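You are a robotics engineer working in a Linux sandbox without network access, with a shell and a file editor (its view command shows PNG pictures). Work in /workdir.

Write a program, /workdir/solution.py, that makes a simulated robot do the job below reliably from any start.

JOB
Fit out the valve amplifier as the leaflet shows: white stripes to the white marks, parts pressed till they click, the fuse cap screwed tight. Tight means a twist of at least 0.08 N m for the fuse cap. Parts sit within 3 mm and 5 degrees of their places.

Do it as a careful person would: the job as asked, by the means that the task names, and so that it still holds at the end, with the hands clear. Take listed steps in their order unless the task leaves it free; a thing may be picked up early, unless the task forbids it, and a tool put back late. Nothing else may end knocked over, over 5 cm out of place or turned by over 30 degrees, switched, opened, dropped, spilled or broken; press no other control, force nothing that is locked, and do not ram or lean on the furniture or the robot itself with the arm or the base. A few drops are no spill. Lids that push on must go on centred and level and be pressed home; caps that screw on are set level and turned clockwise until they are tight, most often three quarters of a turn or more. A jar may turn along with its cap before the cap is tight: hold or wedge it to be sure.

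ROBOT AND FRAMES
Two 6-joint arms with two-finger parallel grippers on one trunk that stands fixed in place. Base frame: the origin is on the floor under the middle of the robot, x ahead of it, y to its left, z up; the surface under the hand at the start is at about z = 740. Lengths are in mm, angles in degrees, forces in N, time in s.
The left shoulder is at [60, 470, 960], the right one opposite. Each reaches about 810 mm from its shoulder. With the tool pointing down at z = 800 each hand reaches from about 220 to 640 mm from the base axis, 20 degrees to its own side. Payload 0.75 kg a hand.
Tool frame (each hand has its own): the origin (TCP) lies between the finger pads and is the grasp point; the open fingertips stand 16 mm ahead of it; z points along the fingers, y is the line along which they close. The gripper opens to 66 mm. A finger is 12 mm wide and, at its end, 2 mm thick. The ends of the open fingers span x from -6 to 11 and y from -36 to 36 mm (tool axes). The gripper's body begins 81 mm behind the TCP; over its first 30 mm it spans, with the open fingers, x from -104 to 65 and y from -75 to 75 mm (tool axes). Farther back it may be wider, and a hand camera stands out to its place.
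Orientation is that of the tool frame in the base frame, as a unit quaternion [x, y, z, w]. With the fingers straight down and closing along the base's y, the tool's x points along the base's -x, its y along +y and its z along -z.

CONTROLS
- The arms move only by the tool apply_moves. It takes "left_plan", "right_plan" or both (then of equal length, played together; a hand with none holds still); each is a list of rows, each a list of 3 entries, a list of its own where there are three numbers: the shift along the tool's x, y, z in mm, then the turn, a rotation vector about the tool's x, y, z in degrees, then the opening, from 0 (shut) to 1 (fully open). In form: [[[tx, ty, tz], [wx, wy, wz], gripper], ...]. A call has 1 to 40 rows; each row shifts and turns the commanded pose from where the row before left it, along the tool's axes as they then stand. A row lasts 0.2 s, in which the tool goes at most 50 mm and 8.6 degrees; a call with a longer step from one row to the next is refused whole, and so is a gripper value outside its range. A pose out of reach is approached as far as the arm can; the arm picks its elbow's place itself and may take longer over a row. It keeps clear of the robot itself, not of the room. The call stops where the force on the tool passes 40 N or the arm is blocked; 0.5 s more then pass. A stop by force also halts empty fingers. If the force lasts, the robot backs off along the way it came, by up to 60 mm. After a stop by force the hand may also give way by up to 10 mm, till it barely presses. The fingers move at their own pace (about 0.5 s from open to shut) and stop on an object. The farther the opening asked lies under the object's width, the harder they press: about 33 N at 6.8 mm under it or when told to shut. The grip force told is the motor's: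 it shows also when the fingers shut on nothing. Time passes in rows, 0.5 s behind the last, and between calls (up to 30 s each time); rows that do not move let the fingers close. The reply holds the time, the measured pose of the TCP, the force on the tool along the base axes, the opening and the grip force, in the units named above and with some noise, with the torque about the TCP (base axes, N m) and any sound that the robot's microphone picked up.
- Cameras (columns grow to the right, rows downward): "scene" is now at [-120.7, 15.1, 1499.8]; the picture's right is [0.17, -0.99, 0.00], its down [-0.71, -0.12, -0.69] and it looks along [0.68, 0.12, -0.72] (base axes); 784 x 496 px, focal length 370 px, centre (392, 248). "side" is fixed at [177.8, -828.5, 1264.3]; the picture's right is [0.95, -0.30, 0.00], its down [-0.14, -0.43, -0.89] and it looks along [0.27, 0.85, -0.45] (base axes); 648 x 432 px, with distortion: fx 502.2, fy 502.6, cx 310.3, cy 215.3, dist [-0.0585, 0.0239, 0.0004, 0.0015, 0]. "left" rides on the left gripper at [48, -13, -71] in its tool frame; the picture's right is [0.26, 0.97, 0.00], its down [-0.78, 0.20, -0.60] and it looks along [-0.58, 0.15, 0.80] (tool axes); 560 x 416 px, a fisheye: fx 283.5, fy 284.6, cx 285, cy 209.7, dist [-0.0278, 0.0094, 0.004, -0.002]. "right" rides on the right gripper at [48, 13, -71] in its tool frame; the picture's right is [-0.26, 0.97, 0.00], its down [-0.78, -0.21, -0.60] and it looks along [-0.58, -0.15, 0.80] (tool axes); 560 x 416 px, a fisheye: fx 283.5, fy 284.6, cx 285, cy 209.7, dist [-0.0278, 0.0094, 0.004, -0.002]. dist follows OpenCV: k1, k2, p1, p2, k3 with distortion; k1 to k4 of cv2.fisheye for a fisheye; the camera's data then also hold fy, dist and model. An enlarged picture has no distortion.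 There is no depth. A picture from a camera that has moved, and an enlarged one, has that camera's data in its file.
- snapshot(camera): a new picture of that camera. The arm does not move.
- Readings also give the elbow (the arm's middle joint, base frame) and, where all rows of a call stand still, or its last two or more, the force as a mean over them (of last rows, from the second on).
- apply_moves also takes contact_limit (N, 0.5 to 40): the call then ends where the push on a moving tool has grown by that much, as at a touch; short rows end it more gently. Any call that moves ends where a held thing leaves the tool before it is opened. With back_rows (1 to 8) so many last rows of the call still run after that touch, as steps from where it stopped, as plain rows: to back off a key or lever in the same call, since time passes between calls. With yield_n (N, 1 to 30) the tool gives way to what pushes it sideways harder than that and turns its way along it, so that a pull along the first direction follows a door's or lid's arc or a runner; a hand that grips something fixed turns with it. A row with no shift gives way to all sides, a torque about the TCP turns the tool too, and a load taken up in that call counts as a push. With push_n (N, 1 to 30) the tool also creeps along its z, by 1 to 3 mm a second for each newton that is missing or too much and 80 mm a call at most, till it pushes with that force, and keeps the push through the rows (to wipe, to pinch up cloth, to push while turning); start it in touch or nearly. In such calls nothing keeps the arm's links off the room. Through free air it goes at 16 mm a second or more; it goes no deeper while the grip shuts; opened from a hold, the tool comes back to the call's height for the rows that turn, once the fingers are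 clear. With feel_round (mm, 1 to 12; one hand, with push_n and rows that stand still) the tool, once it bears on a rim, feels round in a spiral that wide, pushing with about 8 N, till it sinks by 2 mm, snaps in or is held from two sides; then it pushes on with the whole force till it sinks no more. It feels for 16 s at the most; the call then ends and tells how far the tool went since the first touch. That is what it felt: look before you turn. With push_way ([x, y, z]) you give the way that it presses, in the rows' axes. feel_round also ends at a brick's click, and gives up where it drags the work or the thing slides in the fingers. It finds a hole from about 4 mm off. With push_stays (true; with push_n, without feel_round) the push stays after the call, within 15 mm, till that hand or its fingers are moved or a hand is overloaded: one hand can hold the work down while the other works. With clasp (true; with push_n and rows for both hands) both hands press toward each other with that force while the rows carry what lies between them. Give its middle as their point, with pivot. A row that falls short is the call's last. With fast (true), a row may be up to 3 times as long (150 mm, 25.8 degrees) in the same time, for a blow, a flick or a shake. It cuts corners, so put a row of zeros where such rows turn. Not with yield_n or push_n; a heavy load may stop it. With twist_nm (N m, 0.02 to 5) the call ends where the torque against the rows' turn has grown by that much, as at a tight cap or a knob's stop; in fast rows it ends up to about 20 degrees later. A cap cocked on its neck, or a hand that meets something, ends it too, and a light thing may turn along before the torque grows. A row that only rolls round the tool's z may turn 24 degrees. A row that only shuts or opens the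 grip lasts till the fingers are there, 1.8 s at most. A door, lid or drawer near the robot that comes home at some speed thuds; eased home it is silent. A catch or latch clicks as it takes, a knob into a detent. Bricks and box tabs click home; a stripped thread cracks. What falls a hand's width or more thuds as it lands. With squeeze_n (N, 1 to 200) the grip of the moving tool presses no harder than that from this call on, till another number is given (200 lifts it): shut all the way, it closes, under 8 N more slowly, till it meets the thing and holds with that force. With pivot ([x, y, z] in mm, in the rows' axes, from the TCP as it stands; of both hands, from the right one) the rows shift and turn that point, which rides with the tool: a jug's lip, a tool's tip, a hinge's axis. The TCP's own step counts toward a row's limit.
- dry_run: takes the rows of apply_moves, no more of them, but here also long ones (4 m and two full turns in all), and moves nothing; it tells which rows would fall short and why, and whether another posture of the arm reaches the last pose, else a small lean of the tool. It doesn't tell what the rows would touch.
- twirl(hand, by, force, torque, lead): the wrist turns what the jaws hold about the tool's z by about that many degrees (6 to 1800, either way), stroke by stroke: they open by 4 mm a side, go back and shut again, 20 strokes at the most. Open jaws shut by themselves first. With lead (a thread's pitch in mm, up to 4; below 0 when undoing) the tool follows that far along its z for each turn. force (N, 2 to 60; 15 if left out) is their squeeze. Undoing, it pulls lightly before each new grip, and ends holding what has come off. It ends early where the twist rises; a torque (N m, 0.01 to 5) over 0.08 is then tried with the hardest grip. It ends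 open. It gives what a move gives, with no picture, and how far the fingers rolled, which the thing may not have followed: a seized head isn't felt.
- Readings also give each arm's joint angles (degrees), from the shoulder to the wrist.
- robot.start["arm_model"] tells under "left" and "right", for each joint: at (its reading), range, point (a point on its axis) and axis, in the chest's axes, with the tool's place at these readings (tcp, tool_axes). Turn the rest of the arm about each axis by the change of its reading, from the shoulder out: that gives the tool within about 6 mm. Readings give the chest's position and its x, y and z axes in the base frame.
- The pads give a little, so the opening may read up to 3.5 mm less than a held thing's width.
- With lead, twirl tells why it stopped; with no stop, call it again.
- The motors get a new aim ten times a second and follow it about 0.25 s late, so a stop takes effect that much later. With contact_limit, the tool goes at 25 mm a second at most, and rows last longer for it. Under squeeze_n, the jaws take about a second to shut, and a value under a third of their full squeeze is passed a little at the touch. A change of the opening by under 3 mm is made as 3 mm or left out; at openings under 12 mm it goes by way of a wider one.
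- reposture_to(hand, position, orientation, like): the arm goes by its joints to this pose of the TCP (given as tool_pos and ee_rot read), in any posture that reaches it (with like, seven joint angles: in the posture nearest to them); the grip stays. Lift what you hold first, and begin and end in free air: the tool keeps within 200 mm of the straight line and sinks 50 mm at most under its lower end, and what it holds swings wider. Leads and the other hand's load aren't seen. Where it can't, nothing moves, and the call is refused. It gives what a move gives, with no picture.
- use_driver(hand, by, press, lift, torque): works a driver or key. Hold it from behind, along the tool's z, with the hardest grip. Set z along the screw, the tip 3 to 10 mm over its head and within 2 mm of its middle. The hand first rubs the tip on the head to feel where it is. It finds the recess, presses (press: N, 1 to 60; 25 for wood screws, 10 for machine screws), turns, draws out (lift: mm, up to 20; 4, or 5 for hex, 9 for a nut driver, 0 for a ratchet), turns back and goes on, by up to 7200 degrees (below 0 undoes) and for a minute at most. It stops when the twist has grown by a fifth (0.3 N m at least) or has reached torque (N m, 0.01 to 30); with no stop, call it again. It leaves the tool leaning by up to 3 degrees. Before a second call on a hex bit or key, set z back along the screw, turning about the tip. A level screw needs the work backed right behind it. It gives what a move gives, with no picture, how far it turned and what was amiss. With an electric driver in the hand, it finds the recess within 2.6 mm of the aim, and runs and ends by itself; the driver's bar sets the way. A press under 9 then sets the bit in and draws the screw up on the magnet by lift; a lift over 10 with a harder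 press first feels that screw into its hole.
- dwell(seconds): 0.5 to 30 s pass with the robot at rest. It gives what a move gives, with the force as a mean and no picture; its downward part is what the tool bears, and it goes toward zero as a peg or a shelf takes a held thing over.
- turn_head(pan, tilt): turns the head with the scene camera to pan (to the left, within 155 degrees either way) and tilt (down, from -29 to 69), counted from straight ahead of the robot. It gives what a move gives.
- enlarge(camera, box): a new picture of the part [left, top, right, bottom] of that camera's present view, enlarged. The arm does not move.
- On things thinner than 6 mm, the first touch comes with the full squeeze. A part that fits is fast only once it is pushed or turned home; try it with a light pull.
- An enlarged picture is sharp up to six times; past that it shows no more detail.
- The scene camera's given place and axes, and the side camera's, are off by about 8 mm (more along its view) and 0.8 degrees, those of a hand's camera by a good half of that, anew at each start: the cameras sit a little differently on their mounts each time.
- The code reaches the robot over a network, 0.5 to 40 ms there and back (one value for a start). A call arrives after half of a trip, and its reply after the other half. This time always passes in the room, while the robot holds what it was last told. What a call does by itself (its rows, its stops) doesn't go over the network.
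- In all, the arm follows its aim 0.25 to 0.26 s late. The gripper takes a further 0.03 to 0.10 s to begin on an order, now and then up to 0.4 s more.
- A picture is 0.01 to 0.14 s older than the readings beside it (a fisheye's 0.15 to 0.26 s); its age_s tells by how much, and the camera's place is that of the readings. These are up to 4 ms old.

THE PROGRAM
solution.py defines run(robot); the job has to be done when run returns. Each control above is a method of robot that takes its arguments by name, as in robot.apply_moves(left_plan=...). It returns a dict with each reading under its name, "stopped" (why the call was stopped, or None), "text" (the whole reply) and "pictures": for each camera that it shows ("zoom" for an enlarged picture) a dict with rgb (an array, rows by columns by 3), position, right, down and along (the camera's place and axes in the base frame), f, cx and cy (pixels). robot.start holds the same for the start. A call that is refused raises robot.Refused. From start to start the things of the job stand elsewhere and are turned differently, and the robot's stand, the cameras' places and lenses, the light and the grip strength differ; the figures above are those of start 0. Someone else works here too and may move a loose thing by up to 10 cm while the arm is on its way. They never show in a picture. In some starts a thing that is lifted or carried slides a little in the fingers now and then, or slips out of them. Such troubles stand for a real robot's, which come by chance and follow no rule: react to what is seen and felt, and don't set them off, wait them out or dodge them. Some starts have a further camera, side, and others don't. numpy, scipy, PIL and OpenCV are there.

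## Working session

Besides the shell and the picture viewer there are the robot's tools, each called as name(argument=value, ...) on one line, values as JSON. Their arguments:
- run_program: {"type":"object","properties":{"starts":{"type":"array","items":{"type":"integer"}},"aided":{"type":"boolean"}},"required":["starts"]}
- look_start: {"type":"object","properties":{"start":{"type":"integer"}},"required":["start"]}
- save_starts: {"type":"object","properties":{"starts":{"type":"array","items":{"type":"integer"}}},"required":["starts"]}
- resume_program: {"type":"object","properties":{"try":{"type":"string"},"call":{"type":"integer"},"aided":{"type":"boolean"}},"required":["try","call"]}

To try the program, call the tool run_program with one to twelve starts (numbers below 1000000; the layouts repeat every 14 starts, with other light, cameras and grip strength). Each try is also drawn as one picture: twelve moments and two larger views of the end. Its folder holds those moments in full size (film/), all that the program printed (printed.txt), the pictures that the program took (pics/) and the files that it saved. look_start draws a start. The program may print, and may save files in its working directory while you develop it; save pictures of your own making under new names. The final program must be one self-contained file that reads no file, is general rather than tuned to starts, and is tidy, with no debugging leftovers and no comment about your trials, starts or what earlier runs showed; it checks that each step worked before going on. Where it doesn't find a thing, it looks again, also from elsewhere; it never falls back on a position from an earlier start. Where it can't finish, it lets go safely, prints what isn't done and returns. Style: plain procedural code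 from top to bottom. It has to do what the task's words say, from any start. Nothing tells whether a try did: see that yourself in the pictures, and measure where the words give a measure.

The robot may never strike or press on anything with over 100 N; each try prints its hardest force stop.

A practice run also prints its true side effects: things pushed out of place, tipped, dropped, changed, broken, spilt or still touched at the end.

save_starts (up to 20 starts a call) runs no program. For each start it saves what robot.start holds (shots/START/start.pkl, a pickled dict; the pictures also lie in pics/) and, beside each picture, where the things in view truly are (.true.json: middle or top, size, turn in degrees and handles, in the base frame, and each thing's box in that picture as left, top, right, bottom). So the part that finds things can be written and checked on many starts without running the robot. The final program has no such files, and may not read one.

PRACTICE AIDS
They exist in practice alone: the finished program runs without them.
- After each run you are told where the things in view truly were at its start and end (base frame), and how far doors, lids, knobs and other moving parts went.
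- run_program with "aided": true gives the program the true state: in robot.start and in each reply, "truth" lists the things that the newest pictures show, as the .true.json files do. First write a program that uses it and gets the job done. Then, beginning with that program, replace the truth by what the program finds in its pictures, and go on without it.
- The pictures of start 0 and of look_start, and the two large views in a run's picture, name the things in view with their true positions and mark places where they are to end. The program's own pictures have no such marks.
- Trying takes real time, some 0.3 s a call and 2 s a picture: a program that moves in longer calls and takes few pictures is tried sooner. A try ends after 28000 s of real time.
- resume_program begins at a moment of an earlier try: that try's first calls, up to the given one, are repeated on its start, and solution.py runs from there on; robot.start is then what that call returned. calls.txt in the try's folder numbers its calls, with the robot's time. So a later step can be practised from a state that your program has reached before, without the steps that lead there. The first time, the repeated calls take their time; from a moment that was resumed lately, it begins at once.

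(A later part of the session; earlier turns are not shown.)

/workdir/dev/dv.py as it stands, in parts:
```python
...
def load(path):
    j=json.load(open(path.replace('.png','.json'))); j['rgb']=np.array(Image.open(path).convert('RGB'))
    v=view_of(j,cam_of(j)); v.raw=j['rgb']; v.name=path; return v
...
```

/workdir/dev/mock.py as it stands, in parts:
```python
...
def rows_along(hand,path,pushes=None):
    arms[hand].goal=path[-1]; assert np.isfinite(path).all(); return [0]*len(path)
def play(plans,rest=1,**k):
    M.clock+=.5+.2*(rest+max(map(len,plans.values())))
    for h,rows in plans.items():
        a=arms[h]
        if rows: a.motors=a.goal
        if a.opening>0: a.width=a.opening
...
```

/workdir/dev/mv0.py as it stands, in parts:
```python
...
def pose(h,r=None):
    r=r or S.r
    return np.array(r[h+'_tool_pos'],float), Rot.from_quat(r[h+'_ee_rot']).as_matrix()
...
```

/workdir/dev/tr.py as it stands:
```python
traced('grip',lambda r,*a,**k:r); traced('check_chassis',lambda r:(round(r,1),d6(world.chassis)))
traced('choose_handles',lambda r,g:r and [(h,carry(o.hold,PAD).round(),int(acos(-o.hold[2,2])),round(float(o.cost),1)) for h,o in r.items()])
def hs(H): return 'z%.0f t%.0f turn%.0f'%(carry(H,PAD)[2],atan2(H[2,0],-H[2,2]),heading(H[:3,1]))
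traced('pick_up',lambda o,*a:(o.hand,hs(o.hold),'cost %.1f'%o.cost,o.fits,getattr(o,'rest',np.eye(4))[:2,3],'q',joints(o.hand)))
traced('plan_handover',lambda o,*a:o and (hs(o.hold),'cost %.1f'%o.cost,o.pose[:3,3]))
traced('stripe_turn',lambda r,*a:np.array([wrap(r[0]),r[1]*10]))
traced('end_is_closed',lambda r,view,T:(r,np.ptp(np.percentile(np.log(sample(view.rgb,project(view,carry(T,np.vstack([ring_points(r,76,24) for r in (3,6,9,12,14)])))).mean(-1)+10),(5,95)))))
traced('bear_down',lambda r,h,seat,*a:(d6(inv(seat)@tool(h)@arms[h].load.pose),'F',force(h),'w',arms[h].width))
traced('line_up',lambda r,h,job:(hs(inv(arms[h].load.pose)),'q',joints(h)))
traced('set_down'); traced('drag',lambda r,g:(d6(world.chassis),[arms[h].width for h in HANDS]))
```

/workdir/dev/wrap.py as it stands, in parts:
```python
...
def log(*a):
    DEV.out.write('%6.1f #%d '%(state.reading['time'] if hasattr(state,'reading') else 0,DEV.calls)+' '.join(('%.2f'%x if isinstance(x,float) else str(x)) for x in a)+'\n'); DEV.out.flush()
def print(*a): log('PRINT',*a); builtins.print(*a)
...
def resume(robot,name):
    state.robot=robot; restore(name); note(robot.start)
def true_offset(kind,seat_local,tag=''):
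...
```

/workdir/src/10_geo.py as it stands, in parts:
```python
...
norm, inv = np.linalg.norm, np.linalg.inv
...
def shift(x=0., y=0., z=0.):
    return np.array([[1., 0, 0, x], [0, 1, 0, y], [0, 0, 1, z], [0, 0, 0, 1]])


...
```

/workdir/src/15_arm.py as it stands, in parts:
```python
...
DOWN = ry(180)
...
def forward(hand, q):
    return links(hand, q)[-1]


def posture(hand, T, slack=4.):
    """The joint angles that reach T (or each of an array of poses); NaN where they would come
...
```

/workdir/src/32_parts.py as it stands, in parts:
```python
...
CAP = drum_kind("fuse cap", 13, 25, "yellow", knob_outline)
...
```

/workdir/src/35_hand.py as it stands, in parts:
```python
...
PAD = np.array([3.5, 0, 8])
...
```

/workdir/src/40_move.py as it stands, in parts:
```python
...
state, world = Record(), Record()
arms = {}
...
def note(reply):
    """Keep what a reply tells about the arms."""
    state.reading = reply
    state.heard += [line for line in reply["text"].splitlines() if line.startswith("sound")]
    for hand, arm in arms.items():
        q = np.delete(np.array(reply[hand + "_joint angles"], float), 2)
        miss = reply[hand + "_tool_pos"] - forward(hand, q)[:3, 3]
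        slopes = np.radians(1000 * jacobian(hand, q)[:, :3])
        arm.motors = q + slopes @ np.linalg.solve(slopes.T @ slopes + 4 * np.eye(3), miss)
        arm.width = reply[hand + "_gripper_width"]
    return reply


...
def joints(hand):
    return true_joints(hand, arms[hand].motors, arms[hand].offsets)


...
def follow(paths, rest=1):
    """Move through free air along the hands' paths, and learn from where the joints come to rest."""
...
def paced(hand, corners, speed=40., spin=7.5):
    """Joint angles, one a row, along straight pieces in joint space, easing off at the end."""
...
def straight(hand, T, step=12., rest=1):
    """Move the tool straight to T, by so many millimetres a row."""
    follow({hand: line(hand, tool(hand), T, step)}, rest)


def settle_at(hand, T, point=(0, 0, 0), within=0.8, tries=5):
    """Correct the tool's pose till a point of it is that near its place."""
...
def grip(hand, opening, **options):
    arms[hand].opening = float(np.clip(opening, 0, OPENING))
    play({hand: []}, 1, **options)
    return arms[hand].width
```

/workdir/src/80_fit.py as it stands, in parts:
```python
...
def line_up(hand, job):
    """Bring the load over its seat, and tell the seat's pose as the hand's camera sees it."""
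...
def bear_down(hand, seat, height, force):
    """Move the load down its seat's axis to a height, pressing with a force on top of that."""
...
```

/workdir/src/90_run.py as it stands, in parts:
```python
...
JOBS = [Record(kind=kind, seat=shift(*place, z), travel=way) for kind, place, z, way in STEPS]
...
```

```bash
cd /workdir; cat src/75_pick.py src/20_fit.py
```

```text
# ---------------------------------------------------------------------------------------------
# Picking parts up, looking them over, passing them on and setting them down
# ---------------------------------------------------------------------------------------------
def part_view(camera, kind, T, border):
    return look(camera, ball(middle_of(kind, T), np.hypot(kind.radius, kind.height / 2) + border))


def flipped(kind, T):
    return T @ shift(z=kind.height) @ ry(180)


def stripe_turn(view, kind, T):
    """By how much a part at T has to be turned about its axis to match the white stripe in the view."""
    turns = np.arange(0, 360, 0.5)
    out, side = np.column_stack([sin(turns), -cos(turns), 0 * turns]), np.column_stack([cos(turns), sin(turns), 0 * turns])
    if kind.pins:
        (radius, _), (_, neck), *_ = kind.profile
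        middles = np.array([(radius + 0.3) * out + z * Z for z in np.linspace(0.25, 0.75, 7) * neck])
        half, facing = 1.5, (unit(carry(inv(T), view.camera[:3, 3]) - middles[3]) * out).sum(1) > 0.35
    else:
        middles = np.array([r * out + (kind.height + 0.2) * Z for r in np.linspace(0.35, 0.8, 7) * kind.radius])
        half, facing = 1., True
    shares = np.array([-1.6, -0.6, 0, 0.6, 1.6])[:, None, None, None]
    points = carry(T, middles + shares * half * side)
    light = np.log(sample(view.rgb, project(view, points)).min(-1) + 15)
    steps = np.median([light[1:4].min(0) - light[[0, 4]].max(0), light[[1, 3]].sum(0) - light[[0, 4]].sum(0)], axis=1)
    seen = facing & ~hidden(points[2, 3], view.camera[:3, 3], view.covers, 0.5) & inside(view, project(view, points[2, 3]))
    best = np.argmax(steps[0] * seen)
    near = (np.arange(-16, 17) + best) % len(turns)
    weights = np.maximum(steps[1][near] - 0.5 * steps[1][best], 1e-9)
    return turns[best] + 0.5 * np.arange(-16, 17) @ weights / weights.sum(), steps[0][best] * seen[best]


def look_closely(hand, part):
    """Measure a loose part's pose with the hand's camera."""
    kind = part.kind
    view = part_view(hand, kind, part.pose, 22)
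    view.covers += chassis_solids() + [solids_of(other)[0] for other in world.loose if other is not part]
    guesses = [part.pose] + [flipped(kind, part.pose)] * (part.stance == "lying" and kind is not SCREEN)
    found = [fit([view], kind.outline, T, leeway(kind, part.stance, T, 6, 3), 5) for T in guesses]
    scores = [f.score * paint_score(view, kind, f.pose) ** 0.5 for f in found]
    if max(scores) < 0.27:
        raise Missing(f"the {kind.name} is not where it was")
    part.pose = found[np.argmax(scores)].pose
    if kind in KNOBS:
        turn, clarity = stripe_turn(view, kind, part.pose)
        part.pose = part.pose @ rz(turn)


def load_leeway(T, slide=3, swing=5):
    """How a part may shift in the fingers of a tool at T."""
    return freedom(T @ shift(*PAD), (slide, 0.5, slide), (0.8, swing, 0.8))


def measure_load(hand, view, slide=3, swing=5):
    load, T = arms[hand].load, tool(hand)
    found = fit([view], load.kind.outline, T @ load.pose, load_leeway(T, slide, swing), 4)
    load.pose = inv(T) @ found.pose
    return found.score


def close_on(hand, kind, T, width):
    """Shut the fingers on the part at T; it is then the hand's load."""
    if not width - 6 < grip(hand, 0) < width + 2.5:
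        return False
    pose = inv(tool(hand)) @ T
    middle = pose[:3, 3] + pose[:3, 2] * ((PAD - pose[:3, 3]) @ pose[:3, 2])
    if kind is not COVER:
        square = np.cross(pose[:3, 2], pose[:3, 2] * [1, 0, 1])
        pose = shift(*middle * [1, 0, 1]) @ turned(np.degrees(square)) @ shift(*-middle) @ pose
    arms[hand].load = Record(kind=kind, pose=pose, width=arms[hand].width)
    return True


def approach(hand, T):
    """A posture from which the hand's camera sees the place of a grasp at T."""
    for back, up in ((65, 0), (45, 25), (25, 40), (40, 0), (25, 0)):
        q = posture(hand, shift(z=up) @ T @ shift(z=-back), 2)
        if np.abs(q - posture(hand, T, 0)).max() < 60:
            return q
    raise Trouble("a place is out of reach")


def pick_up(parts, choose):
    """Pick up the part that is easiest to get; choose(hand, part) tells the ways of doing so."""
    options = []
    for part in parts:
        map_room(part)
        options += [Record(**vars(option), part=part) for hand in HANDS for option in choose(hand, part)]
    option = cheapest(options)
    if not option:
        raise Trouble(f"there is no grasp on the {parts[0].kind.name}")
    hand, part = option.hand, option.part
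    map_room()
    park(OTHER[hand])
    for _ in range(3):
        arms[hand].opening = OPENING
        travel(hand, approach(hand, part.pose @ option.hold), 2)
        look_closely(hand, part)
        map_room(part)
        option = cheapest(choose(hand, part))
        map_room()
        if not option:
            raise Missing(f"there is no grasp on the {part.kind.name}")
        goal = part.pose @ option.hold
        if np.abs(posture(hand, goal) - joints(hand)).max() < 45 and norm(turn_of(inv(tool(hand)) @ goal)) < 25:
            break
    else:
        travel(hand, approach(hand, goal))
    arms[hand].opening = option.opening
    straight(hand, goal @ shift(z=-24))
    straight(hand, goal, 5)
    settle_at(hand, goal, PAD, 1, 3)
    world.loose.remove(part)
    map_room()
    if not close_on(hand, part.kind, part.pose, option.width):
        grip(hand, option.opening)
        straight(hand, goal @ shift(z=-24))
        raise Missing(f"the grasp on the {part.kind.name} missed")
    straight(hand, shift(z=30) @ goal, 6)
    return option


def show(hand, point, facing):
    """Hold a point of the load up with a direction of it (both in the tool's frame) towards the scene camera."""
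    eye, arm = state.head[:3, 3], arms[hand]
    places = [(x, -SIDE[hand] * y, z) for x in (260, 360) for y in (90, 220) for z in (1000, 1100)]
    poses = np.array([along(place, eye - place, Z) @ rz(spin) for place in np.array(places) for spin in range(0, 360, 15)])
    poses = poses @ inv(along(point, facing, np.roll(facing, 1) + 0.1))
    q = posture(hand, poses)
    cost = strain(q) + np.nan_to_num(np.abs(q - joints(hand)).max(1)) / 40 + norm(poses[:, :3, 3] - eye, axis=1) / 150
    other = arm_solids(OTHER[hand], joints(OTHER[hand]), OPENING)
    for i in np.argsort(cost)[:min(40, np.isfinite(cost).sum())]:
        points = arm_points(hand, q[i], arm.width, arm.load)
        if (clearance(points[None])[0] >= 20 and gap(points, other) > 40 and points[:-len(FOREARM_POINTS), 0].min() > 80
                and not hidden(ball(carry(poses[i], point), 20), eye, forearm_solids(hand, q[i]) + other).any()):
            travel(hand, q[i], 2)
            T = tool(hand) @ arm.load.pose
            view = part_view("scene", arm.load.kind, T, 12)
            found = fit([view], arm.load.kind.outline, T, freedom(frame(carry(T, Z * 20)), (3, 3, 3), (1.5, 1.5, 1.5)), 4)
            return view, found.pose
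    raise Trouble("the part can't be shown to the camera")


def find_stripe(hand, bearings):
    """Turn the held valve's pose about its axis till its stripe is right; bearings: the sides to look at."""
    load = arms[hand].load
    for bearing in bearings:
        view, T = show(hand, carry(load.pose, 10 * Z), bearing)
        turn, clarity = stripe_turn(view, load.kind, T)
        if clarity > 0.45:
            load.pose = load.pose @ rz(turn)
            return True
    return False


def end_is_closed(view, T):
    """Whether the upper end of the screen at T is evenly lit, as the inside of a tube is not."""
    points = carry(T, np.vstack([ring_points(r, SCREEN.height, 24) for r in (3, 6, 9, 12, 14)]))
    light = np.log(sample(view.rgb, project(view, points)).mean(-1) + 10)
    return np.ptp(np.percentile(light, (5, 95))) < 0.1


def look_over(hand):
    """Find out just how a long part lies in the hand that picked it up."""
    load = arms[hand].load
    view = part_view(hand, load.kind, tool(hand) @ load.pose, 12)
    if measure_load(hand, view) < 0.2:
        raise Missing(f"the {load.kind.name} is not in the hand")
    axis = load.pose[:3, 2]
    ahead = unit(Z - axis * axis[2])
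    if load.kind.pins:
        turn, clarity = stripe_turn(view, load.kind, tool(hand) @ load.pose)
        if clarity > 0.45:
            load.pose = load.pose @ rz(turn)
        elif not find_stripe(hand, [cos(a) * ahead + sin(a) * Y for a in (60, -60, 0, 100, -100)]):
            raise Trouble(f"the stripe of the {load.kind.name} is not to be seen")
    if load.kind is SCREEN:
        view, T = show(hand, carry(load.pose, Z * SCREEN.height), unit(axis + 0.7 * ahead))
        if not end_is_closed(view, T):
            load.pose = flipped(SCREEN, load.pose)


def hand_over(giver, job):
    """Pass the load into a grasp with which the other hand can fit it."""
    taker, load = OTHER[giver], arms[giver].load
    plan = plan_handover(giver, job)
    if not plan:
        raise Trouble(f"the {load.kind.name} can't be passed on as it is held")
    travel(giver, posture(giver, plan.pose))
    T = tool(giver) @ load.pose
    arms[taker].opening = plan.opening
    travel(taker, posture(taker, T @ shift(z=55) @ plan.hold, 0), 2)
    T = tool(giver) @ load.pose
    found = fit([part_view(taker, load.kind, T, 15)], load.kind.outline, T,
                freedom(T @ shift(z=load.kind.height / 2), (3, 3, 2), (1.5, 1.5, 0)), 4)
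    T = found.pose if found.score > 0.25 else T
    straight(taker, T @ plan.hold, 6)
    settle_at(taker, T @ plan.hold, PAD, 1, 3)
    if not close_on(taker, load.kind, T, plan.width):
        grip(taker, plan.opening)
        straight(taker, T @ shift(z=55) @ plan.hold)
        raise Trouble(f"the {load.kind.name} was not taken over")
    arms[giver].load = None
    grip(giver, load.width + 14)
    straight(giver, tool(giver) @ shift(z=-60), 12, 0)
    park(giver)
    return taker


def bare_places(room, keep_off=()):
    """Points of the bare table between the trays' outer edges that have so much room round them."""
    edges = np.vstack([carry(T, TRAY_SOLIDS[0].points) for T in world.trays])[:, 1]
    grid = np.array([(x, y, TABLE) for x in range(275, 640, 25) for y in np.arange(edges.min() + 50, edges.max() - 50, 25)])
    around = grid[:, None] + np.vstack([ring_points(r, 10, 12) for r in (0, room / 2, room)])
    free = clearance(around) >= 20
    for solid in keep_off:
        free &= gap(around, [solid]) > 15
    return grid[free]


def ferries(hand, part, job=None, keep_off=()):
    """Picks of a standing part with a place to set it down: if for a job, one from where a hand can fit it."""
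    height, turns = GRIPS[part.kind][0], (90, 270) if part.kind is COVER else range(0, 360, 30)
    width = width_at(part.kind, height)
    rests = np.array([frame(place) @ rz(spin) for place in bare_places(part.kind.radius + 10, keep_off)
                      for spin in range(0, 360, 30)]).reshape(-1, 4, 4)
    later = norm(rests[:, :3, 3] - part.pose[:3, 3], axis=1) / 150
    if job:
        later = np.full(len(rests), np.inf)
        for taker in HANDS:
            holds, costs = seat_grasps(taker, job)
            for i in np.unique(holds[:, 2, 0].round(2), return_index=True)[1]:
                cost = pose_costs(taker, rests @ holds[i], min(width + 12, OPENING), [backed(25), lifted(30)])
                later = np.minimum(later, cost + costs[i])
    rests, later = rests[later < 25], later[later < 25]
    rows, holds = grasps([height], range(-40, 41, 10), turns)
    picks = pick_costs(hand, part, holds, min(width + 10, OPENING)) + (rows[:, 1] / 30) ** 2 + np.maximum(rows[:, 1], 0) / 15
    holds, picks = holds[picks < 25], picks[picks < 25]
    rough = strain(posture(hand, rests[:, None] @ holds)) + later[:, None] + picks
    i, k = np.unravel_index(np.argsort(rough, axis=None)[:300], rough.shape)
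    cost = pose_costs(hand, rests[i] @ holds[k], min(width + 10, OPENING), [lifted(30)]) + later[i] + picks[k]
    return [Record(hand=hand, hold=holds[k[n]], cost=cost[n] + 4, opening=min(width + 10, OPENING), width=width,
                   fits=False, rest=rests[i[n]]) for n in np.argsort(cost)[:1]]


def set_down(hand, rest, stance):
    """Set the load down at a pose on the table."""
    load = arms[hand].load
    goal = rest @ inv(load.pose)
    travel(hand, posture(hand, shift(z=25) @ goal, 0))
    straight(hand, shift(z=3) @ goal, 6)
    straight(hand, shift(z=-1.5) @ goal, 2)
    arms[hand].load = None
    world.loose.append(Record(kind=load.kind, stance=stance, pose=rest, score=1))
    grip(hand, load.width + 13)
    withdraw(hand)
    map_room()

# ---------------------------------------------------------------------------------------------
# Fitting outline models to pictures
# An outline is an array of rows: point (3), tangent (3), a vector towards the brighter side (3;
# zero where either side may be brighter) and a weight.
# ---------------------------------------------------------------------------------------------
def view_of(picture, camera):
    """A picture without distortion, made ready for fitting; camera is its pose."""
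    rgb = cv2.GaussianBlur(np.asarray(picture["rgb"], np.float32), (0, 0), 0.9)
    light = np.log(rgb + 20)
    slopes = [cv2.Sobel(light, cv2.CV_32F, dx, 1 - dx, scale=1 / 8) for dx in (1, 0)]
    grain = np.percentile(np.abs(slopes[0]), 40)
    return Record(raw=picture["rgb"], rgb=rgb, slopes=slopes, camera=camera, f=picture["f"], size=np.array(rgb.shape[1::-1]),
                  centre=np.array([picture["cx"], picture["cy"]]) - 0.5, faint=0.012 + 4 * grain,
                  maps={}, covers=[], free=np.ones(rgb.shape[:2], np.float32))


def project(view, points):
    q = carry(inv(view.camera), points)
    return view.f * q[..., :2] / np.maximum(q[..., 2:], 1) + view.centre


def sight(view, pixel):
    pixel = np.asarray(pixel, float)
    flat = (pixel - view.centre) / view.f
    return unit(np.concatenate([flat, np.ones(flat.shape[:-1] + (1,))], -1)) @ view.camera[:3, :3].T


def on_level(view, pixel, z):
    ray = sight(view, pixel)
    return view.camera[:3, 3] + ray * ((z - view.camera[2, 3]) / ray[..., 2:])


def inside(view, pixels, border=3):
    return ((pixels >= border) & (pixels < view.size - border)).all(-1)


def sample(image, pixels):
    pixels = np.asarray(pixels, np.float32)
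    grid = pixels.reshape(len(pixels), -1, 2)
    values = cv2.remap(image, grid, None, cv2.INTER_LINEAR, borderMode=cv2.BORDER_REPLICATE)
    return values.reshape(pixels.shape[:-1] + image.shape[2:])


def line_edge(a, b, bright=(0, 0, 0), weight=1., step=3.):
    a, b = np.asarray(a, float), np.asarray(b, float)
    count = max(1, round(norm(b - a) / step))
    rows = np.tile(np.r_[a, unit(b - a), bright, weight], (count, 1))
    rows[:, :3] += np.outer((np.arange(count) + 0.5) / count, b - a)
    return rows


def round_edge(centre, radius, outside=0, upward=0, weight=1., step=3.):
    """A level circle; outside and upward (1, 0 or -1) tell which side of it is brighter."""
    count = max(8, round(2 * np.pi * radius / step))
    out = ring_points(1, 0, count)
    return np.column_stack([centre + radius * out, np.cross(Z, out), outside * out + upward * Z,
                            np.full(count, weight)])


def flank_edges(eye, centre, low, high, outside=0, weight=1., step=3.):
    """The two outlines of an upright cone's flank between low and high, each (radius, z)."""
    (r0, z0), (r1, z1) = low, high
    to_eye = eye - [centre[0], centre[1], z0]
    share = (r0 + to_eye[2] * (r1 - r0) / (z1 - z0)) / max(norm(to_eye[:2]), 1e-6)
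    if abs(share) >= 0.98:
        return np.zeros((0, 10))
    rows = []
    for side in (-1, 1):
        a = heading(to_eye) + side * np.degrees(np.arccos(share))
        out = np.array([cos(a), sin(a), 0])
        rows.append(line_edge(np.r_[centre[:2], z0] + r0 * out, np.r_[centre[:2], z1] + r1 * out,
                              outside * out, weight, step))
    return np.vstack(rows)


def trace(view, outline, T, twists):
    """The outline's visible points in the picture, with their normals and how the twists move them."""
    eye = view.camera[:3, 3]
    rows = outline(carry(inv(T), eye))
    points = carry(T, rows[:, :3])
    pixels = project(view, points)
    seen = inside(view, pixels) & ((points - eye) @ view.camera[:3, 2] > 15)
    seen[seen] = ~hidden(points[seen], eye, view.covers, 0.8)
    if view.free is not None and len(rows):
        seen &= sample(view.free, pixels) > 0.5
    rows, points, pixels = rows[seen], points[seen], pixels[seen]
    tangent = project(view, points + 0.1 * rows[:, 3:6] @ T[:3, :3].T) - pixels
    normal = unit(tangent) @ [[0, 1], [-1, 0]]
    side = ((project(view, points + 0.1 * rows[:, 6:9] @ T[:3, :3].T) - pixels) * normal).sum(1)
    signed = np.abs(side) > 1e-3
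    normal[signed & (side < 0)] *= -1
    moved = points + 0.01 * (twists[:, None, :3] + np.cross(twists[:, None, 3:], points))
    flow = (project(view, moved) - pixels) / 0.01
    squeezed = norm(tangent, axis=1) * norm(points - eye, axis=1) / (0.1 * view.f)
    return Record(pixels=pixels, normal=normal, signed=signed, flow=flow, rows=rows,
                  weight=rows[:, 9] * np.clip(squeezed, 0.1, 1))


def edge_strength(view, across, lengthwise, signed):
    """0 to 1: how clearly the colour steps across an edge, given the slopes across and along it."""
    step = np.where(signed, 1.4 * across @ np.float32([0.25, 0.55, 0.2]), norm(across, axis=-1) / 1.6)
    step = np.maximum(step - 0.6 * norm(lengthwise, axis=-1), 0)
    return step, step ** 2 / (step ** 2 + view.faint ** 2)


def edge_maps(view, cell):
    """Edge strength in cells of so many pixels, for 12 signed and 6 unsigned directions."""
    if cell not in view.maps:
        if "fine" not in view.maps:
            gx, gy = view.slopes
            luminance = np.float32([0.25, 0.55, 0.2]) * 1.4
            view.maps["fine"] = fine = [None] * 18
            for k in range(6):
                c, s = np.float32(cos(30 * k)), np.float32(sin(30 * k))
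                across, lengthwise = gx * c + gy * s, gy * c - gx * s
                spoil = 0.45 * np.sqrt(cv2.transform(lengthwise ** 2, np.ones((1, 3))))
                step = cv2.transform(across, luminance[None])
                colour = np.sqrt(cv2.transform(across ** 2, np.ones((1, 3)))) / 1.6
                for index, value in ((k, step), (k + 6, -step), (k + 12, colour)):
                    value = np.maximum(value - spoil, 0) ** 2
                    fine[index] = value / (value + np.float32(view.faint ** 2))
        maps = []
        for fine in view.maps["fine"]:
            near = cv2.dilate(cv2.blur(fine, (2, 2)), np.ones((cell + 1, cell + 1), np.uint8))
            near = cv2.blur(near, (cell + 1, cell + 1))[cell // 2::cell, cell // 2::cell]
            maps.append(np.pad(near - 0.6 * cv2.blur(near, (9, 9)), 1))
        view.maps[cell] = np.array(maps)
    return view.maps[cell]


def edge_layers(traced):
    direction = np.round(atan2(traced.normal[:, 1], traced.normal[:, 0]) / 30).astype(int)
    return np.where(traced.signed, direction % 12, 12 + direction % 6)


def rough_scores(view, traced, offsets, cell):
    """How well the traced outline lies on edges for each row of offsets (amounts of its twists)."""
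    maps = edge_maps(view, cell)
    pixels = traced.pixels + np.tensordot(offsets, traced.flow, 1)
    cells = np.clip((pixels / cell + 1).astype(int), 0, np.array(maps.shape[:0:-1]) - 1)
    return maps[edge_layers(traced), cells[..., 1], cells[..., 0]] @ traced.weight


def rough_guesses(views, outline, T, twists, count):
    """The likeliest poses on a grid over the twists' range, as amounts of the twists."""
    traces = [trace(view, outline, T, twists) for view in views]
    flow = np.concatenate([t.flow.reshape(len(twists), -1) for t in traces], 1)
    if flow.shape[1] < 20:
        return [np.zeros(len(twists))]
    modes, spans, _ = np.linalg.svd(flow / np.sqrt(flow.shape[1] / 2), full_matrices=False)
    for cell in (3, 4, 6, 8, 12, 16, 24):
        steps = np.floor(2.6 * spans / cell + 0.3).astype(int)
        if np.prod(2. * steps + 1) < 20000:
            break
    grid = np.array(list(itertools.product(*[np.arange(-n, n + 1) for n in steps])))
    offsets = grid * cell / np.maximum(spans, 1e-6) @ modes.T
    near = norm(offsets, axis=1) < 3.2
    grid, offsets = grid[near], offsets[near]
    total = sum(t.weight.sum() for t in traces)
    score = sum(rough_scores(v, t, offsets, cell) for v, t in zip(views, traces)) / total
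    score -= 0.004 * (offsets ** 2).sum(1)
    guesses = []
    for _ in range(count):
        best = score.argmax()
        if score[best] > -9:
            guesses.append((offsets[best], cell))
        score[np.abs(grid - grid[best]).max(1) <= 1] = -10
    return guesses


def edge_candidates(view, traced, reach):
    """For each point, the offsets along its normal of the four clearest edges, and their strengths."""
    n = traced.normal[:, None, None]
    t = n @ [[0, 1], [-1, 0]]
    offsets = np.arange(-reach - 1, reach + 2.)
    pixels = traced.pixels[:, None, None] + offsets[:, None, None] * n + np.array([-1.5, 0, 1.5])[:, None] * t
    gx, gy = (sample(slope, pixels).mean(2) for slope in view.slopes)
    step, strength = edge_strength(view, gx * n[..., 0] + gy * n[..., 1], gx * t[..., 0] + gy * t[..., 1],
                                   traced.signed[:, None])
    left, middle, right = step[:, :-2], step[:, 1:-1], step[:, 2:]
    peak = np.where((middle > left) & (middle >= right), strength[:, 1:-1], 0)
    exact = offsets[1:-1] + np.clip(0.5 * (right - left) / np.maximum(2 * middle - left - right, 1e-9), -0.5, 0.5)
    order = np.argsort(-peak * (1 - 0.3 * np.abs(exact) / reach), axis=1)[:, :4]
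    return np.take_along_axis(exact, order, 1), np.take_along_axis(peak, order, 1)


def settle(views, outline, T0, twists, amounts, blur, sharp):
    """Pull the outline onto the nearest edges, ever more narrowly."""
    found = Record(pose=screw(amounts @ twists) @ T0, score=0., support=0., amounts=amounts,
                   spread=np.eye(len(twists)))
    for width in [w for w in (8, 5, 3, 2) if sharp < w <= blur] + [sharp, sharp]:
        traces = [(v, trace(v, outline, found.pose, twists)) for v in views]
        traces = [(v, t) for v, t in traces if len(t.weight)]
        if sum(len(t.weight) for _, t in traces) < 8:
            return found
        candidates = [edge_candidates(v, t, int(2.5 * width + 2)) for v, t in traces]
        offset, strength = (np.vstack([c[i] for c in candidates]) for i in (0, 1))
        slope = np.vstack([np.einsum("kni,ni->nk", t.flow, t.normal) for _, t in traces])
        weight = np.concatenate([t.weight for _, t in traces])
        change = np.zeros(len(twists))
        for _ in range(4):
            belief = strength * np.exp(-0.5 * ((offset - (slope @ change)[:, None]) / width) ** 2)
            share = belief / (belief.sum(1, keepdims=True) + 0.15) * weight[:, None] / (3 * width ** 2)
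            information = (slope.T * share.sum(1)) @ slope + np.eye(len(twists))
            change = np.linalg.solve(information, slope.T @ (share * offset).sum(1) - found.amounts)
        amounts = found.amounts + change
        support = belief.max(1) @ weight
        found = Record(pose=screw(amounts @ twists) @ T0, score=support / weight.sum(), support=support,
                       amounts=amounts, spread=np.linalg.inv(information))
    return found


def fit(views, outline, T, twists, tries=3, sharp=1.2):
    """The pose near T, within the twists' range, at which the outline best matches the pictures."""
    starts = [(np.zeros(len(twists)), 3)]
    if tries:
        starts += [g for g in rough_guesses(views, outline, T, twists, tries) if isinstance(g, tuple)]
    results = [settle(views, outline, T, twists, amounts, max(cell, 3), sharp) for amounts, cell in starts]
    return max(results, key=lambda r: r.support * (1 - 0.006 * r.amounts @ r.amounts))
```

```bash
cd /workdir; ls runs/017_start13 runs/016_start13 | head -80; cat runs/017_start13/printed.txt | head -30; ls shots | head -3; ls shots/13 shots/13/pics 2>/dev/null; python3 -c "
import json,glob
d=json.load(open(sorted(glob.glob('shots/13/pics/*scene*true.json'))[0]))
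print(json.dumps(d)[:3500])
"
```

```text
runs/016_start13:
calls.txt
ck0044.pkl
ck0075.pkl
ck0082.pkl
ck0101.pkl
ck0109.pkl
ck0128.pkl
ck0137.pkl
ck0157.pkl
ck0172.pkl
ck0191.pkl
ck0208.pkl
ck0227.pkl
film
film.png
out.txt
pics
printed.txt
solution.py
survey0044.jpg
survey0075.jpg
v

runs/017_start13:
calls.txt
film
film.png
out.txt
pics
printed.txt
solution.py
v
0
1
10
shots/13:
pics
start.pkl

shots/13/pics:
000_left.json
000_left.png
000_left.true.json
000_right.json
000_right.png
000_right.true.json
000_scene.json
000_scene.png
000_scene.true.json
000_side.json
000_side.png
000_side.true.json
{"time_s": 0.0, "things": [{"name": "amplifier chassis", "centre": [541.0, 63.0, 789.0], "size": [304.0, 200.0, 98.0], "yaw": 169.0, "tilt": 0, "foot_top_z": [740.0, 838.0], "box": [369, 129, 479, 238]}, {"name": "fuse", "centre": [567.0, -198.0, 764.0], "size": [6.0, 6.0, 32.0], "yaw": -92.0, "tilt": 0, "foot_top_z": [748.0, 780.0]}, {"name": "transformer cover", "centre": [559.0, -380.0, 776.0], "size": [58.0, 70.0, 56.0], "yaw": -87.0, "tilt": 0, "foot_top_z": [748.0, 804.0], "box": [578, 181, 615, 218]}, {"name": "large valve", "centre": [535.0, 383.0, 767.0], "size": [42.0, 42.0, 114.0], "yaw": -5.0, "tilt": 84, "foot_top_z": [735.0, 800.0], "box": [293, 154, 335, 169]}, {"name": "large valve", "centre": [579.0, 512.0, 768.0], "size": [42.0, 42.0, 114.0], "yaw": 64.0, "tilt": 88, "foot_top_z": [740.0, 795.0], "box": [261, 131, 294, 158]}, {"name": "brown-based valve", "centre": [588.0, 392.0, 762.0], "size": [30.0, 30.0, 93.0], "yaw": -145.0, "tilt": 91, "foot_top_z": [744.0, 781.0], "box": [302, 143, 334, 157]}, {"name": "small valve", "centre": [686.0, 171.0, 750.0], "size": [21.0, 21.0, 66.0], "yaw": -89.0, "tilt": 91, "foot_top_z": [735.0, 766.0], "box": [394, 133, 403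, 151]}, {"name": "small valve", "centre": [731.0, 294.0, 750.0], "size": [21.0, 21.0, 66.0], "yaw": -178.0, "tilt": 91, "foot_top_z": [738.0, 763.0], "box": [352, 122, 374, 130]}, {"name": "valve screen", "centre": [460.0, 408.0, 766.0], "size": [36.0, 36.0, 76.0], "yaw": -40.0, "tilt": 90, "foot_top_z": [744.0, 788.0], "box": [284, 167, 309, 194]}, {"name": "valve screen", "centre": [349.0, 424.0, 758.0], "size": [36.0, 36.0, 76.0], "yaw": -51.0, "tilt": 90, "foot_top_z": [740.0, 776.0], "box": [259, 201, 293, 224]}, {"name": "capacitor", "centre": [611.0, -176.0, 763.0], "size": [30.0, 30.0, 60.0], "yaw": -46.0, "tilt": 90, "foot_top_z": [748.0, 778.0], "box": [507, 165, 524, 187]}, {"name": "capacitor", "centre": [598.0, -251.0, 763.0], "size": [30.0, 30.0, 60.0], "yaw": -107.0, "tilt": 90, "foot_top_z": [748.0, 778.0], "box": [531, 173, 556, 193]}, {"name": "grey knob", "centre": [367.0, -223.0, 749.0], "size": [25.0, 25.0, 18.0], "yaw": -87.0, "tilt": 0, "foot_top_z": [740.0, 758.0], "box": [524, 249, 536, 261]}, {"name": "black knob", "centre": [459.0, -329.0, 757.0], "size": [34.0, 34.0, 18.0], "yaw": 129.0, "tilt": 0, "foot_top_z": [748.0, 766.0], "box": [566, 223, 583, 238]}, {"name": "grey knob", "centre": [348.0, -330.0, 749.0], "size": [25.0, 25.0, 18.0], "yaw": 166.0, "tilt": 0, "foot_top_z": [740.0, 758.0], "box": [569, 264, 583, 277]}, {"name": "fuse cap", "centre": [544.0, -266.0, 760.0], "size": [26.0, 26.0, 25.0], "yaw": 131.0, "tilt": 0, "foot_top_z": [748.0, 773.0], "box": [542, 193, 556, 207]}]}
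```

```bash
cd /workdir; grep -n -A22 "JOB fuse cap" runs/016_start13/out.txt | cut -c1-260; for s in 6 7; do grep -n -A25 "JOB fuse cap" runs/016_start$s/out.txt | cut -c1-260 | grep -i "twirl\|bear"; done; cat runs/017_start13/calls.txt | tail -12 | cut -c1-300
```

```text
88: 226.8 #128 ======== JOB fuse cap [118.  62.   5.]
89- 231.2 #130   fit v37 right look_closely score 0.50 sup 23 moved [-1.6 -0.   1.1  0.   0.   0. ]
90- 238.6 #136 grip ['right', 0] 24.30 cpu 0.0
91- 240.3 #137 pick_up [] ('right', 'z15 t-0 turn60', 'cost 0.3', True, array([0., 0.]), 'q', array([22.7, 45.3, 70. , -0. , 65. , 52.6])) cpu 1.2
92- 240.3 #137 CHECKPOINT taken
93- 246.5 #139   fit v38 right measure_load score 0.75 sup 26 moved [-0.2 -0.  -2.9  1.   1.4 -0. ]
94- 246.5 #139   fit v38 right line_up score 0.81 sup 164 moved [ 0.4 -1.3  0.7 -0.1 -0.1  0.1]
95- 246.5 #139 line_up ['right'] ('z18 t-2 turn60', 'q', array([ 63.8,  33.2,  81.8,   0.1,  65. , -87.7])) cpu 0.5
96- 253.8 #145 bear_down ['right', 10, 0] (array([ 0. , -0.1, 12. , -0.1,  0. ,  0. ]), 'F', array([1. , 1.6, 9.4]), 'w', 24.3) cpu 0.0
97- 255.3 #146 bear_down ['right', np.float64(6.0), 3] (array([ 0. , -0.3, 11.8, -0.3,  0. , -0.1]), 'F', array([-0.6,  1. , 19.2]), 'w', 24.3) cpu 0.0
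98- 256.6 #147 bear_down ['right', np.float64(5.8), 8] (array([ 0. , -0.4, 11.7, -0.1,  0.1, -0. ]), 'F', array([ 0. , -1.1, 24.2]), 'w', 24.3) cpu 0.0
99- 258.0 #148 bear_down ['right', np.float64(5.7), 15] (array([ 0.1, -0.4, 11.6, -0.2,  0.2,  0. ]), 'F', array([ 0.3,  0.9, 29.2]), 'w', 24.3) cpu 0.0
100- 259.3 #149 bear_down ['right', np.float64(5.6), 22] (array([-0. , -0.3,  9.5, -0.4,  0.3,  0.1]), 'F', array([ 0.6,  1. , 32.1]), 'w', 24.3) cpu 0.0
101- 260.8 #150 bear_down ['right', np.float64(3.5), 28] (array([-0. ,  0.1,  4.4, -0.1,  0.3,  0.2]), 'F', array([-0.7,  1. , 31.5]), 'w', 24.3) cpu 0.0
102- 261.8 #151 bear_down ['right', np.float64(4.3), 0] (array([-0.1,  0. ,  4.5,  0.1, -0.1,  0.3]), 'F', array([ -5.8, -11. ,   2. ]), 'w', 24.3) cpu 0.0
103- 261.8 #152   TEXT twirl None fingers rolled: 537.0 | strokes: 7
104- 327.6 #154 grip ['right', 76.0] 66.00 cpu 0.0
105- 333.2 #157 CHECKPOINT job 3
106- 333.2 #157 ======== JOB capacitor [25. 62.  0.]
107- 337.5 #159   fit v40 right look_closely score 0.79 sup 85 moved [ 2.6 -3.   2.2  3.1 -4.5  0.2]
108- 337.5 #159   fit v40 right look_closely score 0.53 sup 57 moved [ 1.2 -6.1 -2.2 -3.  -3.1 -0.2]
109- 342.2 #162 grip ['right', 0] 28.50 cpu 0.0
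110- 344.2 #163 pick_up [] ('right', 'z22 t90 turn-82', 'cost 0.6', False, array([0., 0.]), 'q', array([ 25.6,  56.8,  48.2,  -7.8,  71.6, -32.6])) cpu 1.0
140 248.4 s apply_moves
141 249.3 s apply_moves
142 250.3 s apply_moves
143 250.3 s snapshot
144 252.3 s apply_moves
145 252.3 s snapshot
146 253.4 s apply_moves
147 253.5 s snapshot
148 350.2 s twirl
149 350.2 s snapshot
150 350.3 s enlarge
151 350.3 s enlarge
```

View /workdir/runs/017_start13/film.png

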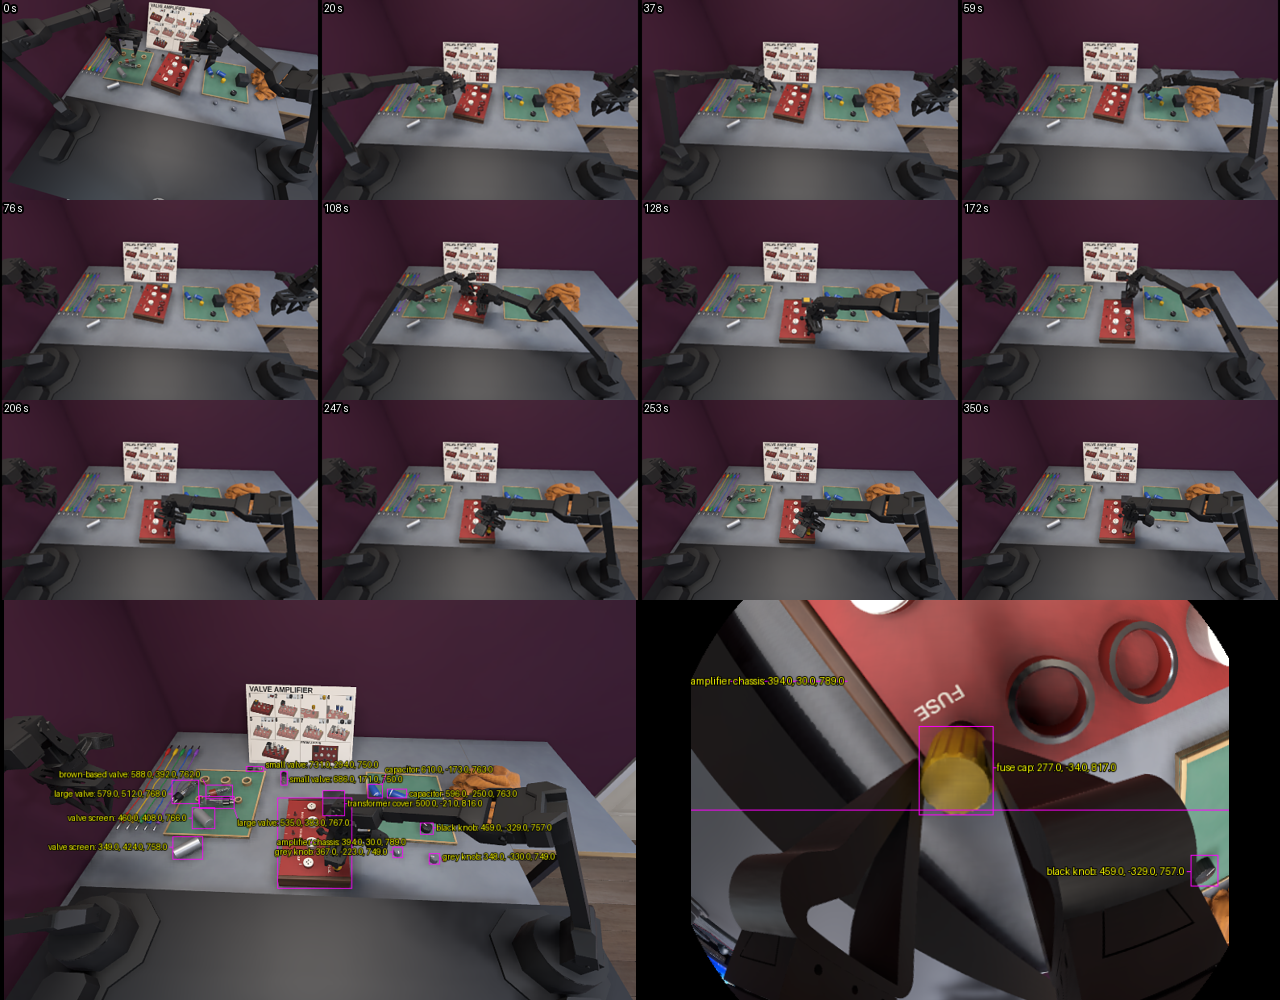

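```bash
cd /workdir; cat dev/build.sh dev/sub.py dev/off.py dev/mock.py dev/sv.py; sed -i 's/line.startswith("sound")/line.startswith("heard")/' src/40_move.py
cat > dev/y3.py <<'EOF'
@session
def run(robot):
    resume(robot,'/workdir/runs/016_start13/ck0137.pkl'); job=JOBS[2]; hand='right'
    seat=line_up(hand,job); load=arms[hand].load
    above = seat @ shift(z=job.travel + 6) @ inv(load.pose)
    straight(hand, above, 5); settle_at(hand, above, load.pose[:3, 3], 0.5)
    h=bear_down(hand,seat,10,0); true_offset(CAP,job.seat)
    arms[hand].load=None; grip(hand,40); true_offset(CAP,job.seat,'released')
    T=seat@shift(z=12+15+8)@DOWN
    q=posture(hand,T); q[5]=-150
    follow({hand:paced(hand,[joints(hand),q])}); settle_at(hand,forward(hand,q),PAD,0.7); log(joints(hand))
    def tq(): return state.reading[hand+'_wrist_torque'], state.reading[hand+'_grasp_force'], arms[hand].width
    for squeeze in (8,8,8,8,14,25,200):
        grip(hand,0,squeeze_n=squeeze); log('gripped',squeeze,tq()); true_offset(CAP,job.seat)
        q=joints(hand); stalls=0
        for k in range(5):
            path=q+np.outer(np.arange(1,9)*7.5,[0,0,0,0,0,1]); q=path[-1]
            play({hand:rows_along(hand,path)}); log(' q6 want %.1f is %.1f'%(q[5],joints(hand)[5]),tq()); true_offset(CAP,job.seat)
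            if abs(tq()[0][2])>0.12 or abs(q[5]-joints(hand)[5])>0.7: break
        grip(hand,36); true_offset(CAP,job.seat,'released')
        q=posture(hand,T); q[5]=-150
        follow({hand:paced(hand,[joints(hand),q])})
EOF
sh dev/build.sh dev/tr.py dev/y3.py
```

```text
#!/bin/bash
cd /workdir; cat src/*.py dev/wrap.py "$@" > solution.py; python -m py_compile solution.py && wc -l solution.py
def sub(p,a,b):
    p='/workdir/'+p; s=open(p).read(); assert a in s,(p,a); assert s.count(a)==1,('many',p,a); open(p,'w').write(s.replace(a,b))
def redef(p,name,new):
    import re
    p='/workdir/'+p; s=open(p).read(); m=re.search(r'^def %s\(.*?(?=^\S|\Z)'%name,s,re.S|re.M)
    m=re.compile(r'^def %s\(.*\n(?:(?:[ \t].*)?\n)*'%name,re.M).search(s); assert m,name
    tail='\n\n' if m.end()<len(s) else ''
    open(p,'w').write(s[:m.start()]+((new.strip('\n')+'\n'+tail) if new.strip() else '')+s[m.end():])
import sys; sys.path.insert(0,'/workdir')
import glob as _g
for _f in sorted(_g.glob('/workdir/src/*.py'))+['/workdir/dev/wrap.py']: exec(compile(open(_f).read(),_f,'exec'))
import glob, json
from PIL import Image
DEV.out=sys.stdout; print=builtins.print; fit=_fit; find_parts=_find_parts
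def getview(run,i):
    D=undump('%s/v/%03d.pkl'%(rundir(run),i)); v=view_of(dict(rgb=cv2.imdecode(D['png'],1),f=D['f'],cx=D['centre'][0]+.5,cy=D['centre'][1]+.5),D['camera']); v.covers=D['covers']; v.D=D; return v
def rundir(r): return r if '/' in r else glob.glob('/workdir/runs/%s_start%s'%tuple(r.split(':')))[0]
def sheet(ims,out='/workdir/view/a.png',cols=3,w=None):
    if w: ims=[cv2.resize(i,(w,int(i.shape[0]*w/i.shape[1])),interpolation=cv2.INTER_AREA) for i in ims]
    H=max(i.shape[0] for i in ims);W=max(i.shape[1] for i in ims);cols=min(cols,len(ims))
    M=np.zeros((H*((len(ims)+cols-1)//cols),W*cols,3),np.uint8)
    for k,i in enumerate(ims): M[(k//cols)*H:(k//cols)*H+i.shape[0],(k%cols)*W:(k%cols)*W+i.shape[1]]=i
    Image.fromarray(M).save(out)
# offline run of the planning logic with ideal arms and eyes:  mock.py layout...
exec(open('/workdir/dev/off.py').read())
R=pickle.load(open('/tmp/near.pkl','rb'))
M=Record(clock=0.)
def rows_along(hand,path,pushes=None):
    arms[hand].goal=path[-1]; assert np.isfinite(path).all(); return [0]*len(path)
def play(plans,rest=1,**k):
    M.clock+=.5+.2*(rest+max(map(len,plans.values())))
    for h,rows in plans.items():
        a=arms[h]
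        if rows: a.motors=a.goal
        if a.opening>0: a.width=a.opening
def reset_aim(h): pass
DUMMY=np.random.default_rng(0).integers(60,200,(64,64,3)).astype(np.uint8)
def look(camera,points):
    M.pics+=1; assert np.isfinite(points).all(); return view_of(dict(rgb=DUMMY,f=30,cx=32,cy=32),camera_pose(camera))
def fit(views,outline,T,tw,*a,**k): return Record(pose=T,score=.9,support=100,amounts=np.zeros(len(tw)),spread=np.eye(len(tw))*.01)
_ps,_st,_ec,_co=paint_score,stripe_turn,end_is_closed,close_on
def paint_score(v,k,T): _ps(v,k,T); M.flip+=1; return 1-1e-6*M.flip
def stripe_turn(v,k,T):
    _st(v,k,T); who=sys._getframe(1).f_code.co_name
    if who=='look_over': return M.rng.uniform(0,360),1
    return 0,1
def end_is_closed(v,T): _ec(v,T); return M.rng.random()<.5
def close_on(hand,kind,T,width):
    arms[hand].width=width-1; return _co(hand,kind,T,width)
def survey(jobs): park(*HANDS); map_room()
def check_chassis(): return 0
def hs(H): return 'z%.0f t%.0f'%(carry(H,PAD)[2],atan2(H[2,0],-H[2,2]))
def setup(s):
    W=pickle.load(open('/tmp/sv%d.pkl'%s,'rb')); world.chassis=W['chassis']; world.trays=W['trays']; world.fitted=[]; world.backdrop=[block((775,900),(-140,260),(740,1040))]
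    world.tray_solids=sum([placed(T,TRAY_SOLIDS+[drum(r,0,h,(x,y)) for x,y,r,_,h in st]) for T,st in zip(W['trays'],(STANDS,FUSE_STAND))],[])
    world.loose=[Record(kind=KINDS[n],stance=st,pose=shift(z=-d[2])@T) for s2,i,n,st,T,sc,e,d in R if s2==s]
    for h in HANDS: arms[h]=Record(offsets=np.zeros(7),motors=HOME[h],width=66,opening=66,load=None,mount=MOUNT[h],trim=np.zeros((2,6)),way=np.zeros(6))
    state.head=shift(-120,15,1500)@rz(-88)@rx(-137); state.heard=[]; state.reading={'time':0}
    M.clock=M.pics=M.flip=0; M.rng=np.random.default_rng(s); map_room()
_pick_up,_ph=pick_up,plan_handover
def pick_up(*a):
    o=_pick_up(*a); M.line+=' %s[%s %.0f]'%(o.hand[0],hs(o.hold),o.cost); return o
def plan_handover(*a):
    o=_ph(*a); M.line+=' >%s'%(o and '[%s %.0f]'%(hs(o.hold),o.cost)); return o
Trouble.__init__=lambda s,*a:Exception.__init__(s,*a)
def one(s):
    setup(14+s%14); M.rng=np.random.default_rng(s); out='%d:'%s; t=time.time(); M.line=''
    goal=chassis_goal(); clear_the_way(goal); slide_chassis(goal); out+=M.line+' at %s'%d6(world.chassis)[[0,1,5]]
    for job in JOBS:
        M.line='\n   '+job.kind.name[:9]; t0=M.clock
        try:
            hand=take(job); seat=line_up(hand,job); insert(hand,job,seat); let_go(hand)
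        except Trouble as e:
            M.line+=' TROUBLE %s %s'%(e,[f.name for f in traceback.extract_tb(e.__traceback__)][1:])
            for h in HANDS: arms[h].load=None; arms[h].motors=HOME[h]
        world.fitted.append(Record(kind=job.kind,pose=job.seat)); map_room()
        if VERBOSE or 'TROUBLE' in M.line: out+=M.line+' %.0fs'%(M.clock-t0)
    return out+'\n   robot %.0fs pics %d cpu %.0fs'%(M.clock,M.pics,time.time()-t)
VERBOSE='v' in sys.argv
if __name__=='__main__':
    from multiprocessing import Pool
    for l in Pool(2).imap(one,[int(a) for a in sys.argv[1:] if a!='v'] or range(14)): print(l)
# usage: sv.py run:start:ids ... [w=400] [c=4] [raw]
import sys,glob,pickle,numpy as np,cv2,os
w,c,raw,ims=400,4,False,[]
class U(pickle.Unpickler):
    def persistent_load(s,n): return n
for a in sys.argv[1:]:
    if a.startswith('w='): w=int(a[2:])
    elif a.startswith('c='): c=int(a[2:])
    elif a=='raw': raw=not raw
    else:
        r,s,ids=a.split(':'); d=glob.glob('/workdir/runs/%s_start%s'%(r,s))[0]
        for part in ids.split(','):
            lo,*hi=map(int,part.split('-'))
            for i in range(lo,(hi or [lo])[0]+1):
                p='%s/v/%03d'%(d,i)
                if not os.path.exists(p+'.pkl'): continue
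                if os.path.exists(p+'.jpg') and not raw: im=cv2.imread(p+'.jpg')
                else: im=cv2.imdecode(U(open(p+'.pkl','rb')).load()['png'],1)[...,::-1].copy(); cv2.putText(im,str(i),(4,16),0,.55,(0,255,255),1)
                h,ww=im.shape[:2]
                if ww>h: im=im[:,(ww-h)//2:(ww+h)//2] if 'wide' not in os.environ else im
                ims.append(im)
ims=[cv2.resize(i,(w,int(i.shape[0]*w/i.shape[1])),interpolation=cv2.INTER_AREA) for i in ims]
H=max(i.shape[0] for i in ims); c=min(c,len(ims)); M=np.zeros((H*((len(ims)+c-1)//c),w*c,3),np.uint8)
for k,i in enumerate(ims): M[k//c*H:k//c*H+i.shape[0],k%c*w:k%c*w+w]=i
cv2.imwrite('/workdir/view/a.png',M)
2176 solution.py
```

resume_program(try="016_start13", call=137, aided=true)

```text
start 13: the program ran to its end; ended at 365 s after 93 calls; force stops 0; side effects: none; picture: runs/018_start13/film.png
truly, at the start (base frame, mm): amplifier chassis middle [541.0, 63.0, 789.0], turned 169.0 degrees; fuse middle [567.0, -198.0, 764.0], turned -92.0 degrees; transformer cover middle [559.0, -380.0, 776.0], turned -87.0 degrees; large valve middle [535.0, 383.0, 767.0], turned -5.0 degrees; large valve middle [579.0, 512.0, 768.0], turned 64.0 degrees; brown-based valve middle [588.0, 392.0, 762.0], turned -145.0 degrees; small valve middle [686.0, 171.0, 750.0], turned -89.0 degrees; small valve middle [731.0, 294.0, 750.0], turned -178.0 degrees; valve screen middle [460.0, 408.0, 766.0], turned -40.0 degrees; valve screen middle [349.0, 424.0, 758.0], turned -51.0 degrees; capacitor middle [611.0, -176.0, 763.0], turned -46.0 degrees; capacitor middle [598.0, -251.0, 763.0], turned -107.0 degrees; grey knob middle [367.0, -223.0, 749.0], turned -87.0 degrees; black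 knob middle [459.0, -329.0, 757.0], turned 129.0 degrees; grey knob middle [348.0, -330.0, 749.0], turned 166.0 degrees; fuse cap middle [544.0, -266.0, 760.0], turned 131.0 degrees
truly, at the end (base frame, mm): amplifier chassis middle [394.0, 30.0, 789.0], turned -179.0 degrees; transformer cover middle [500.0, -21.0, 816.0], turned 0.0 degrees; large valve middle [535.0, 383.0, 767.0], turned -5.0 degrees; large valve middle [579.0, 512.0, 768.0], turned 64.0 degrees; brown-based valve middle [588.0, 392.0, 762.0], turned -145.0 degrees; small valve middle [686.0, 171.0, 750.0], turned -89.0 degrees; small valve middle [731.0, 294.0, 750.0], turned -178.0 degrees; valve screen middle [460.0, 408.0, 766.0], turned -40.0 degrees; valve screen middle [349.0, 424.0, 758.0], turned -51.0 degrees; capacitor middle [610.0, -173.0, 763.0], turned 111.0 degrees; capacitor middle [596.0, -250.0, 763.0], turned 150.0 degrees; grey knob middle [367.0, -223.0, 749.0], turned -87.0 degrees; black knob middle [459.0, -329.0, 757.0], turned 129.0 degrees; grey knob middle [348.0, -330.0, 749.0], turned 166.0 degrees; fuse cap middle [278.0, -34.0, 812.0], turned -47.0 degrees; purple plug middle [452.0, 564.0, 747.0], turned -90.0 degrees
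```

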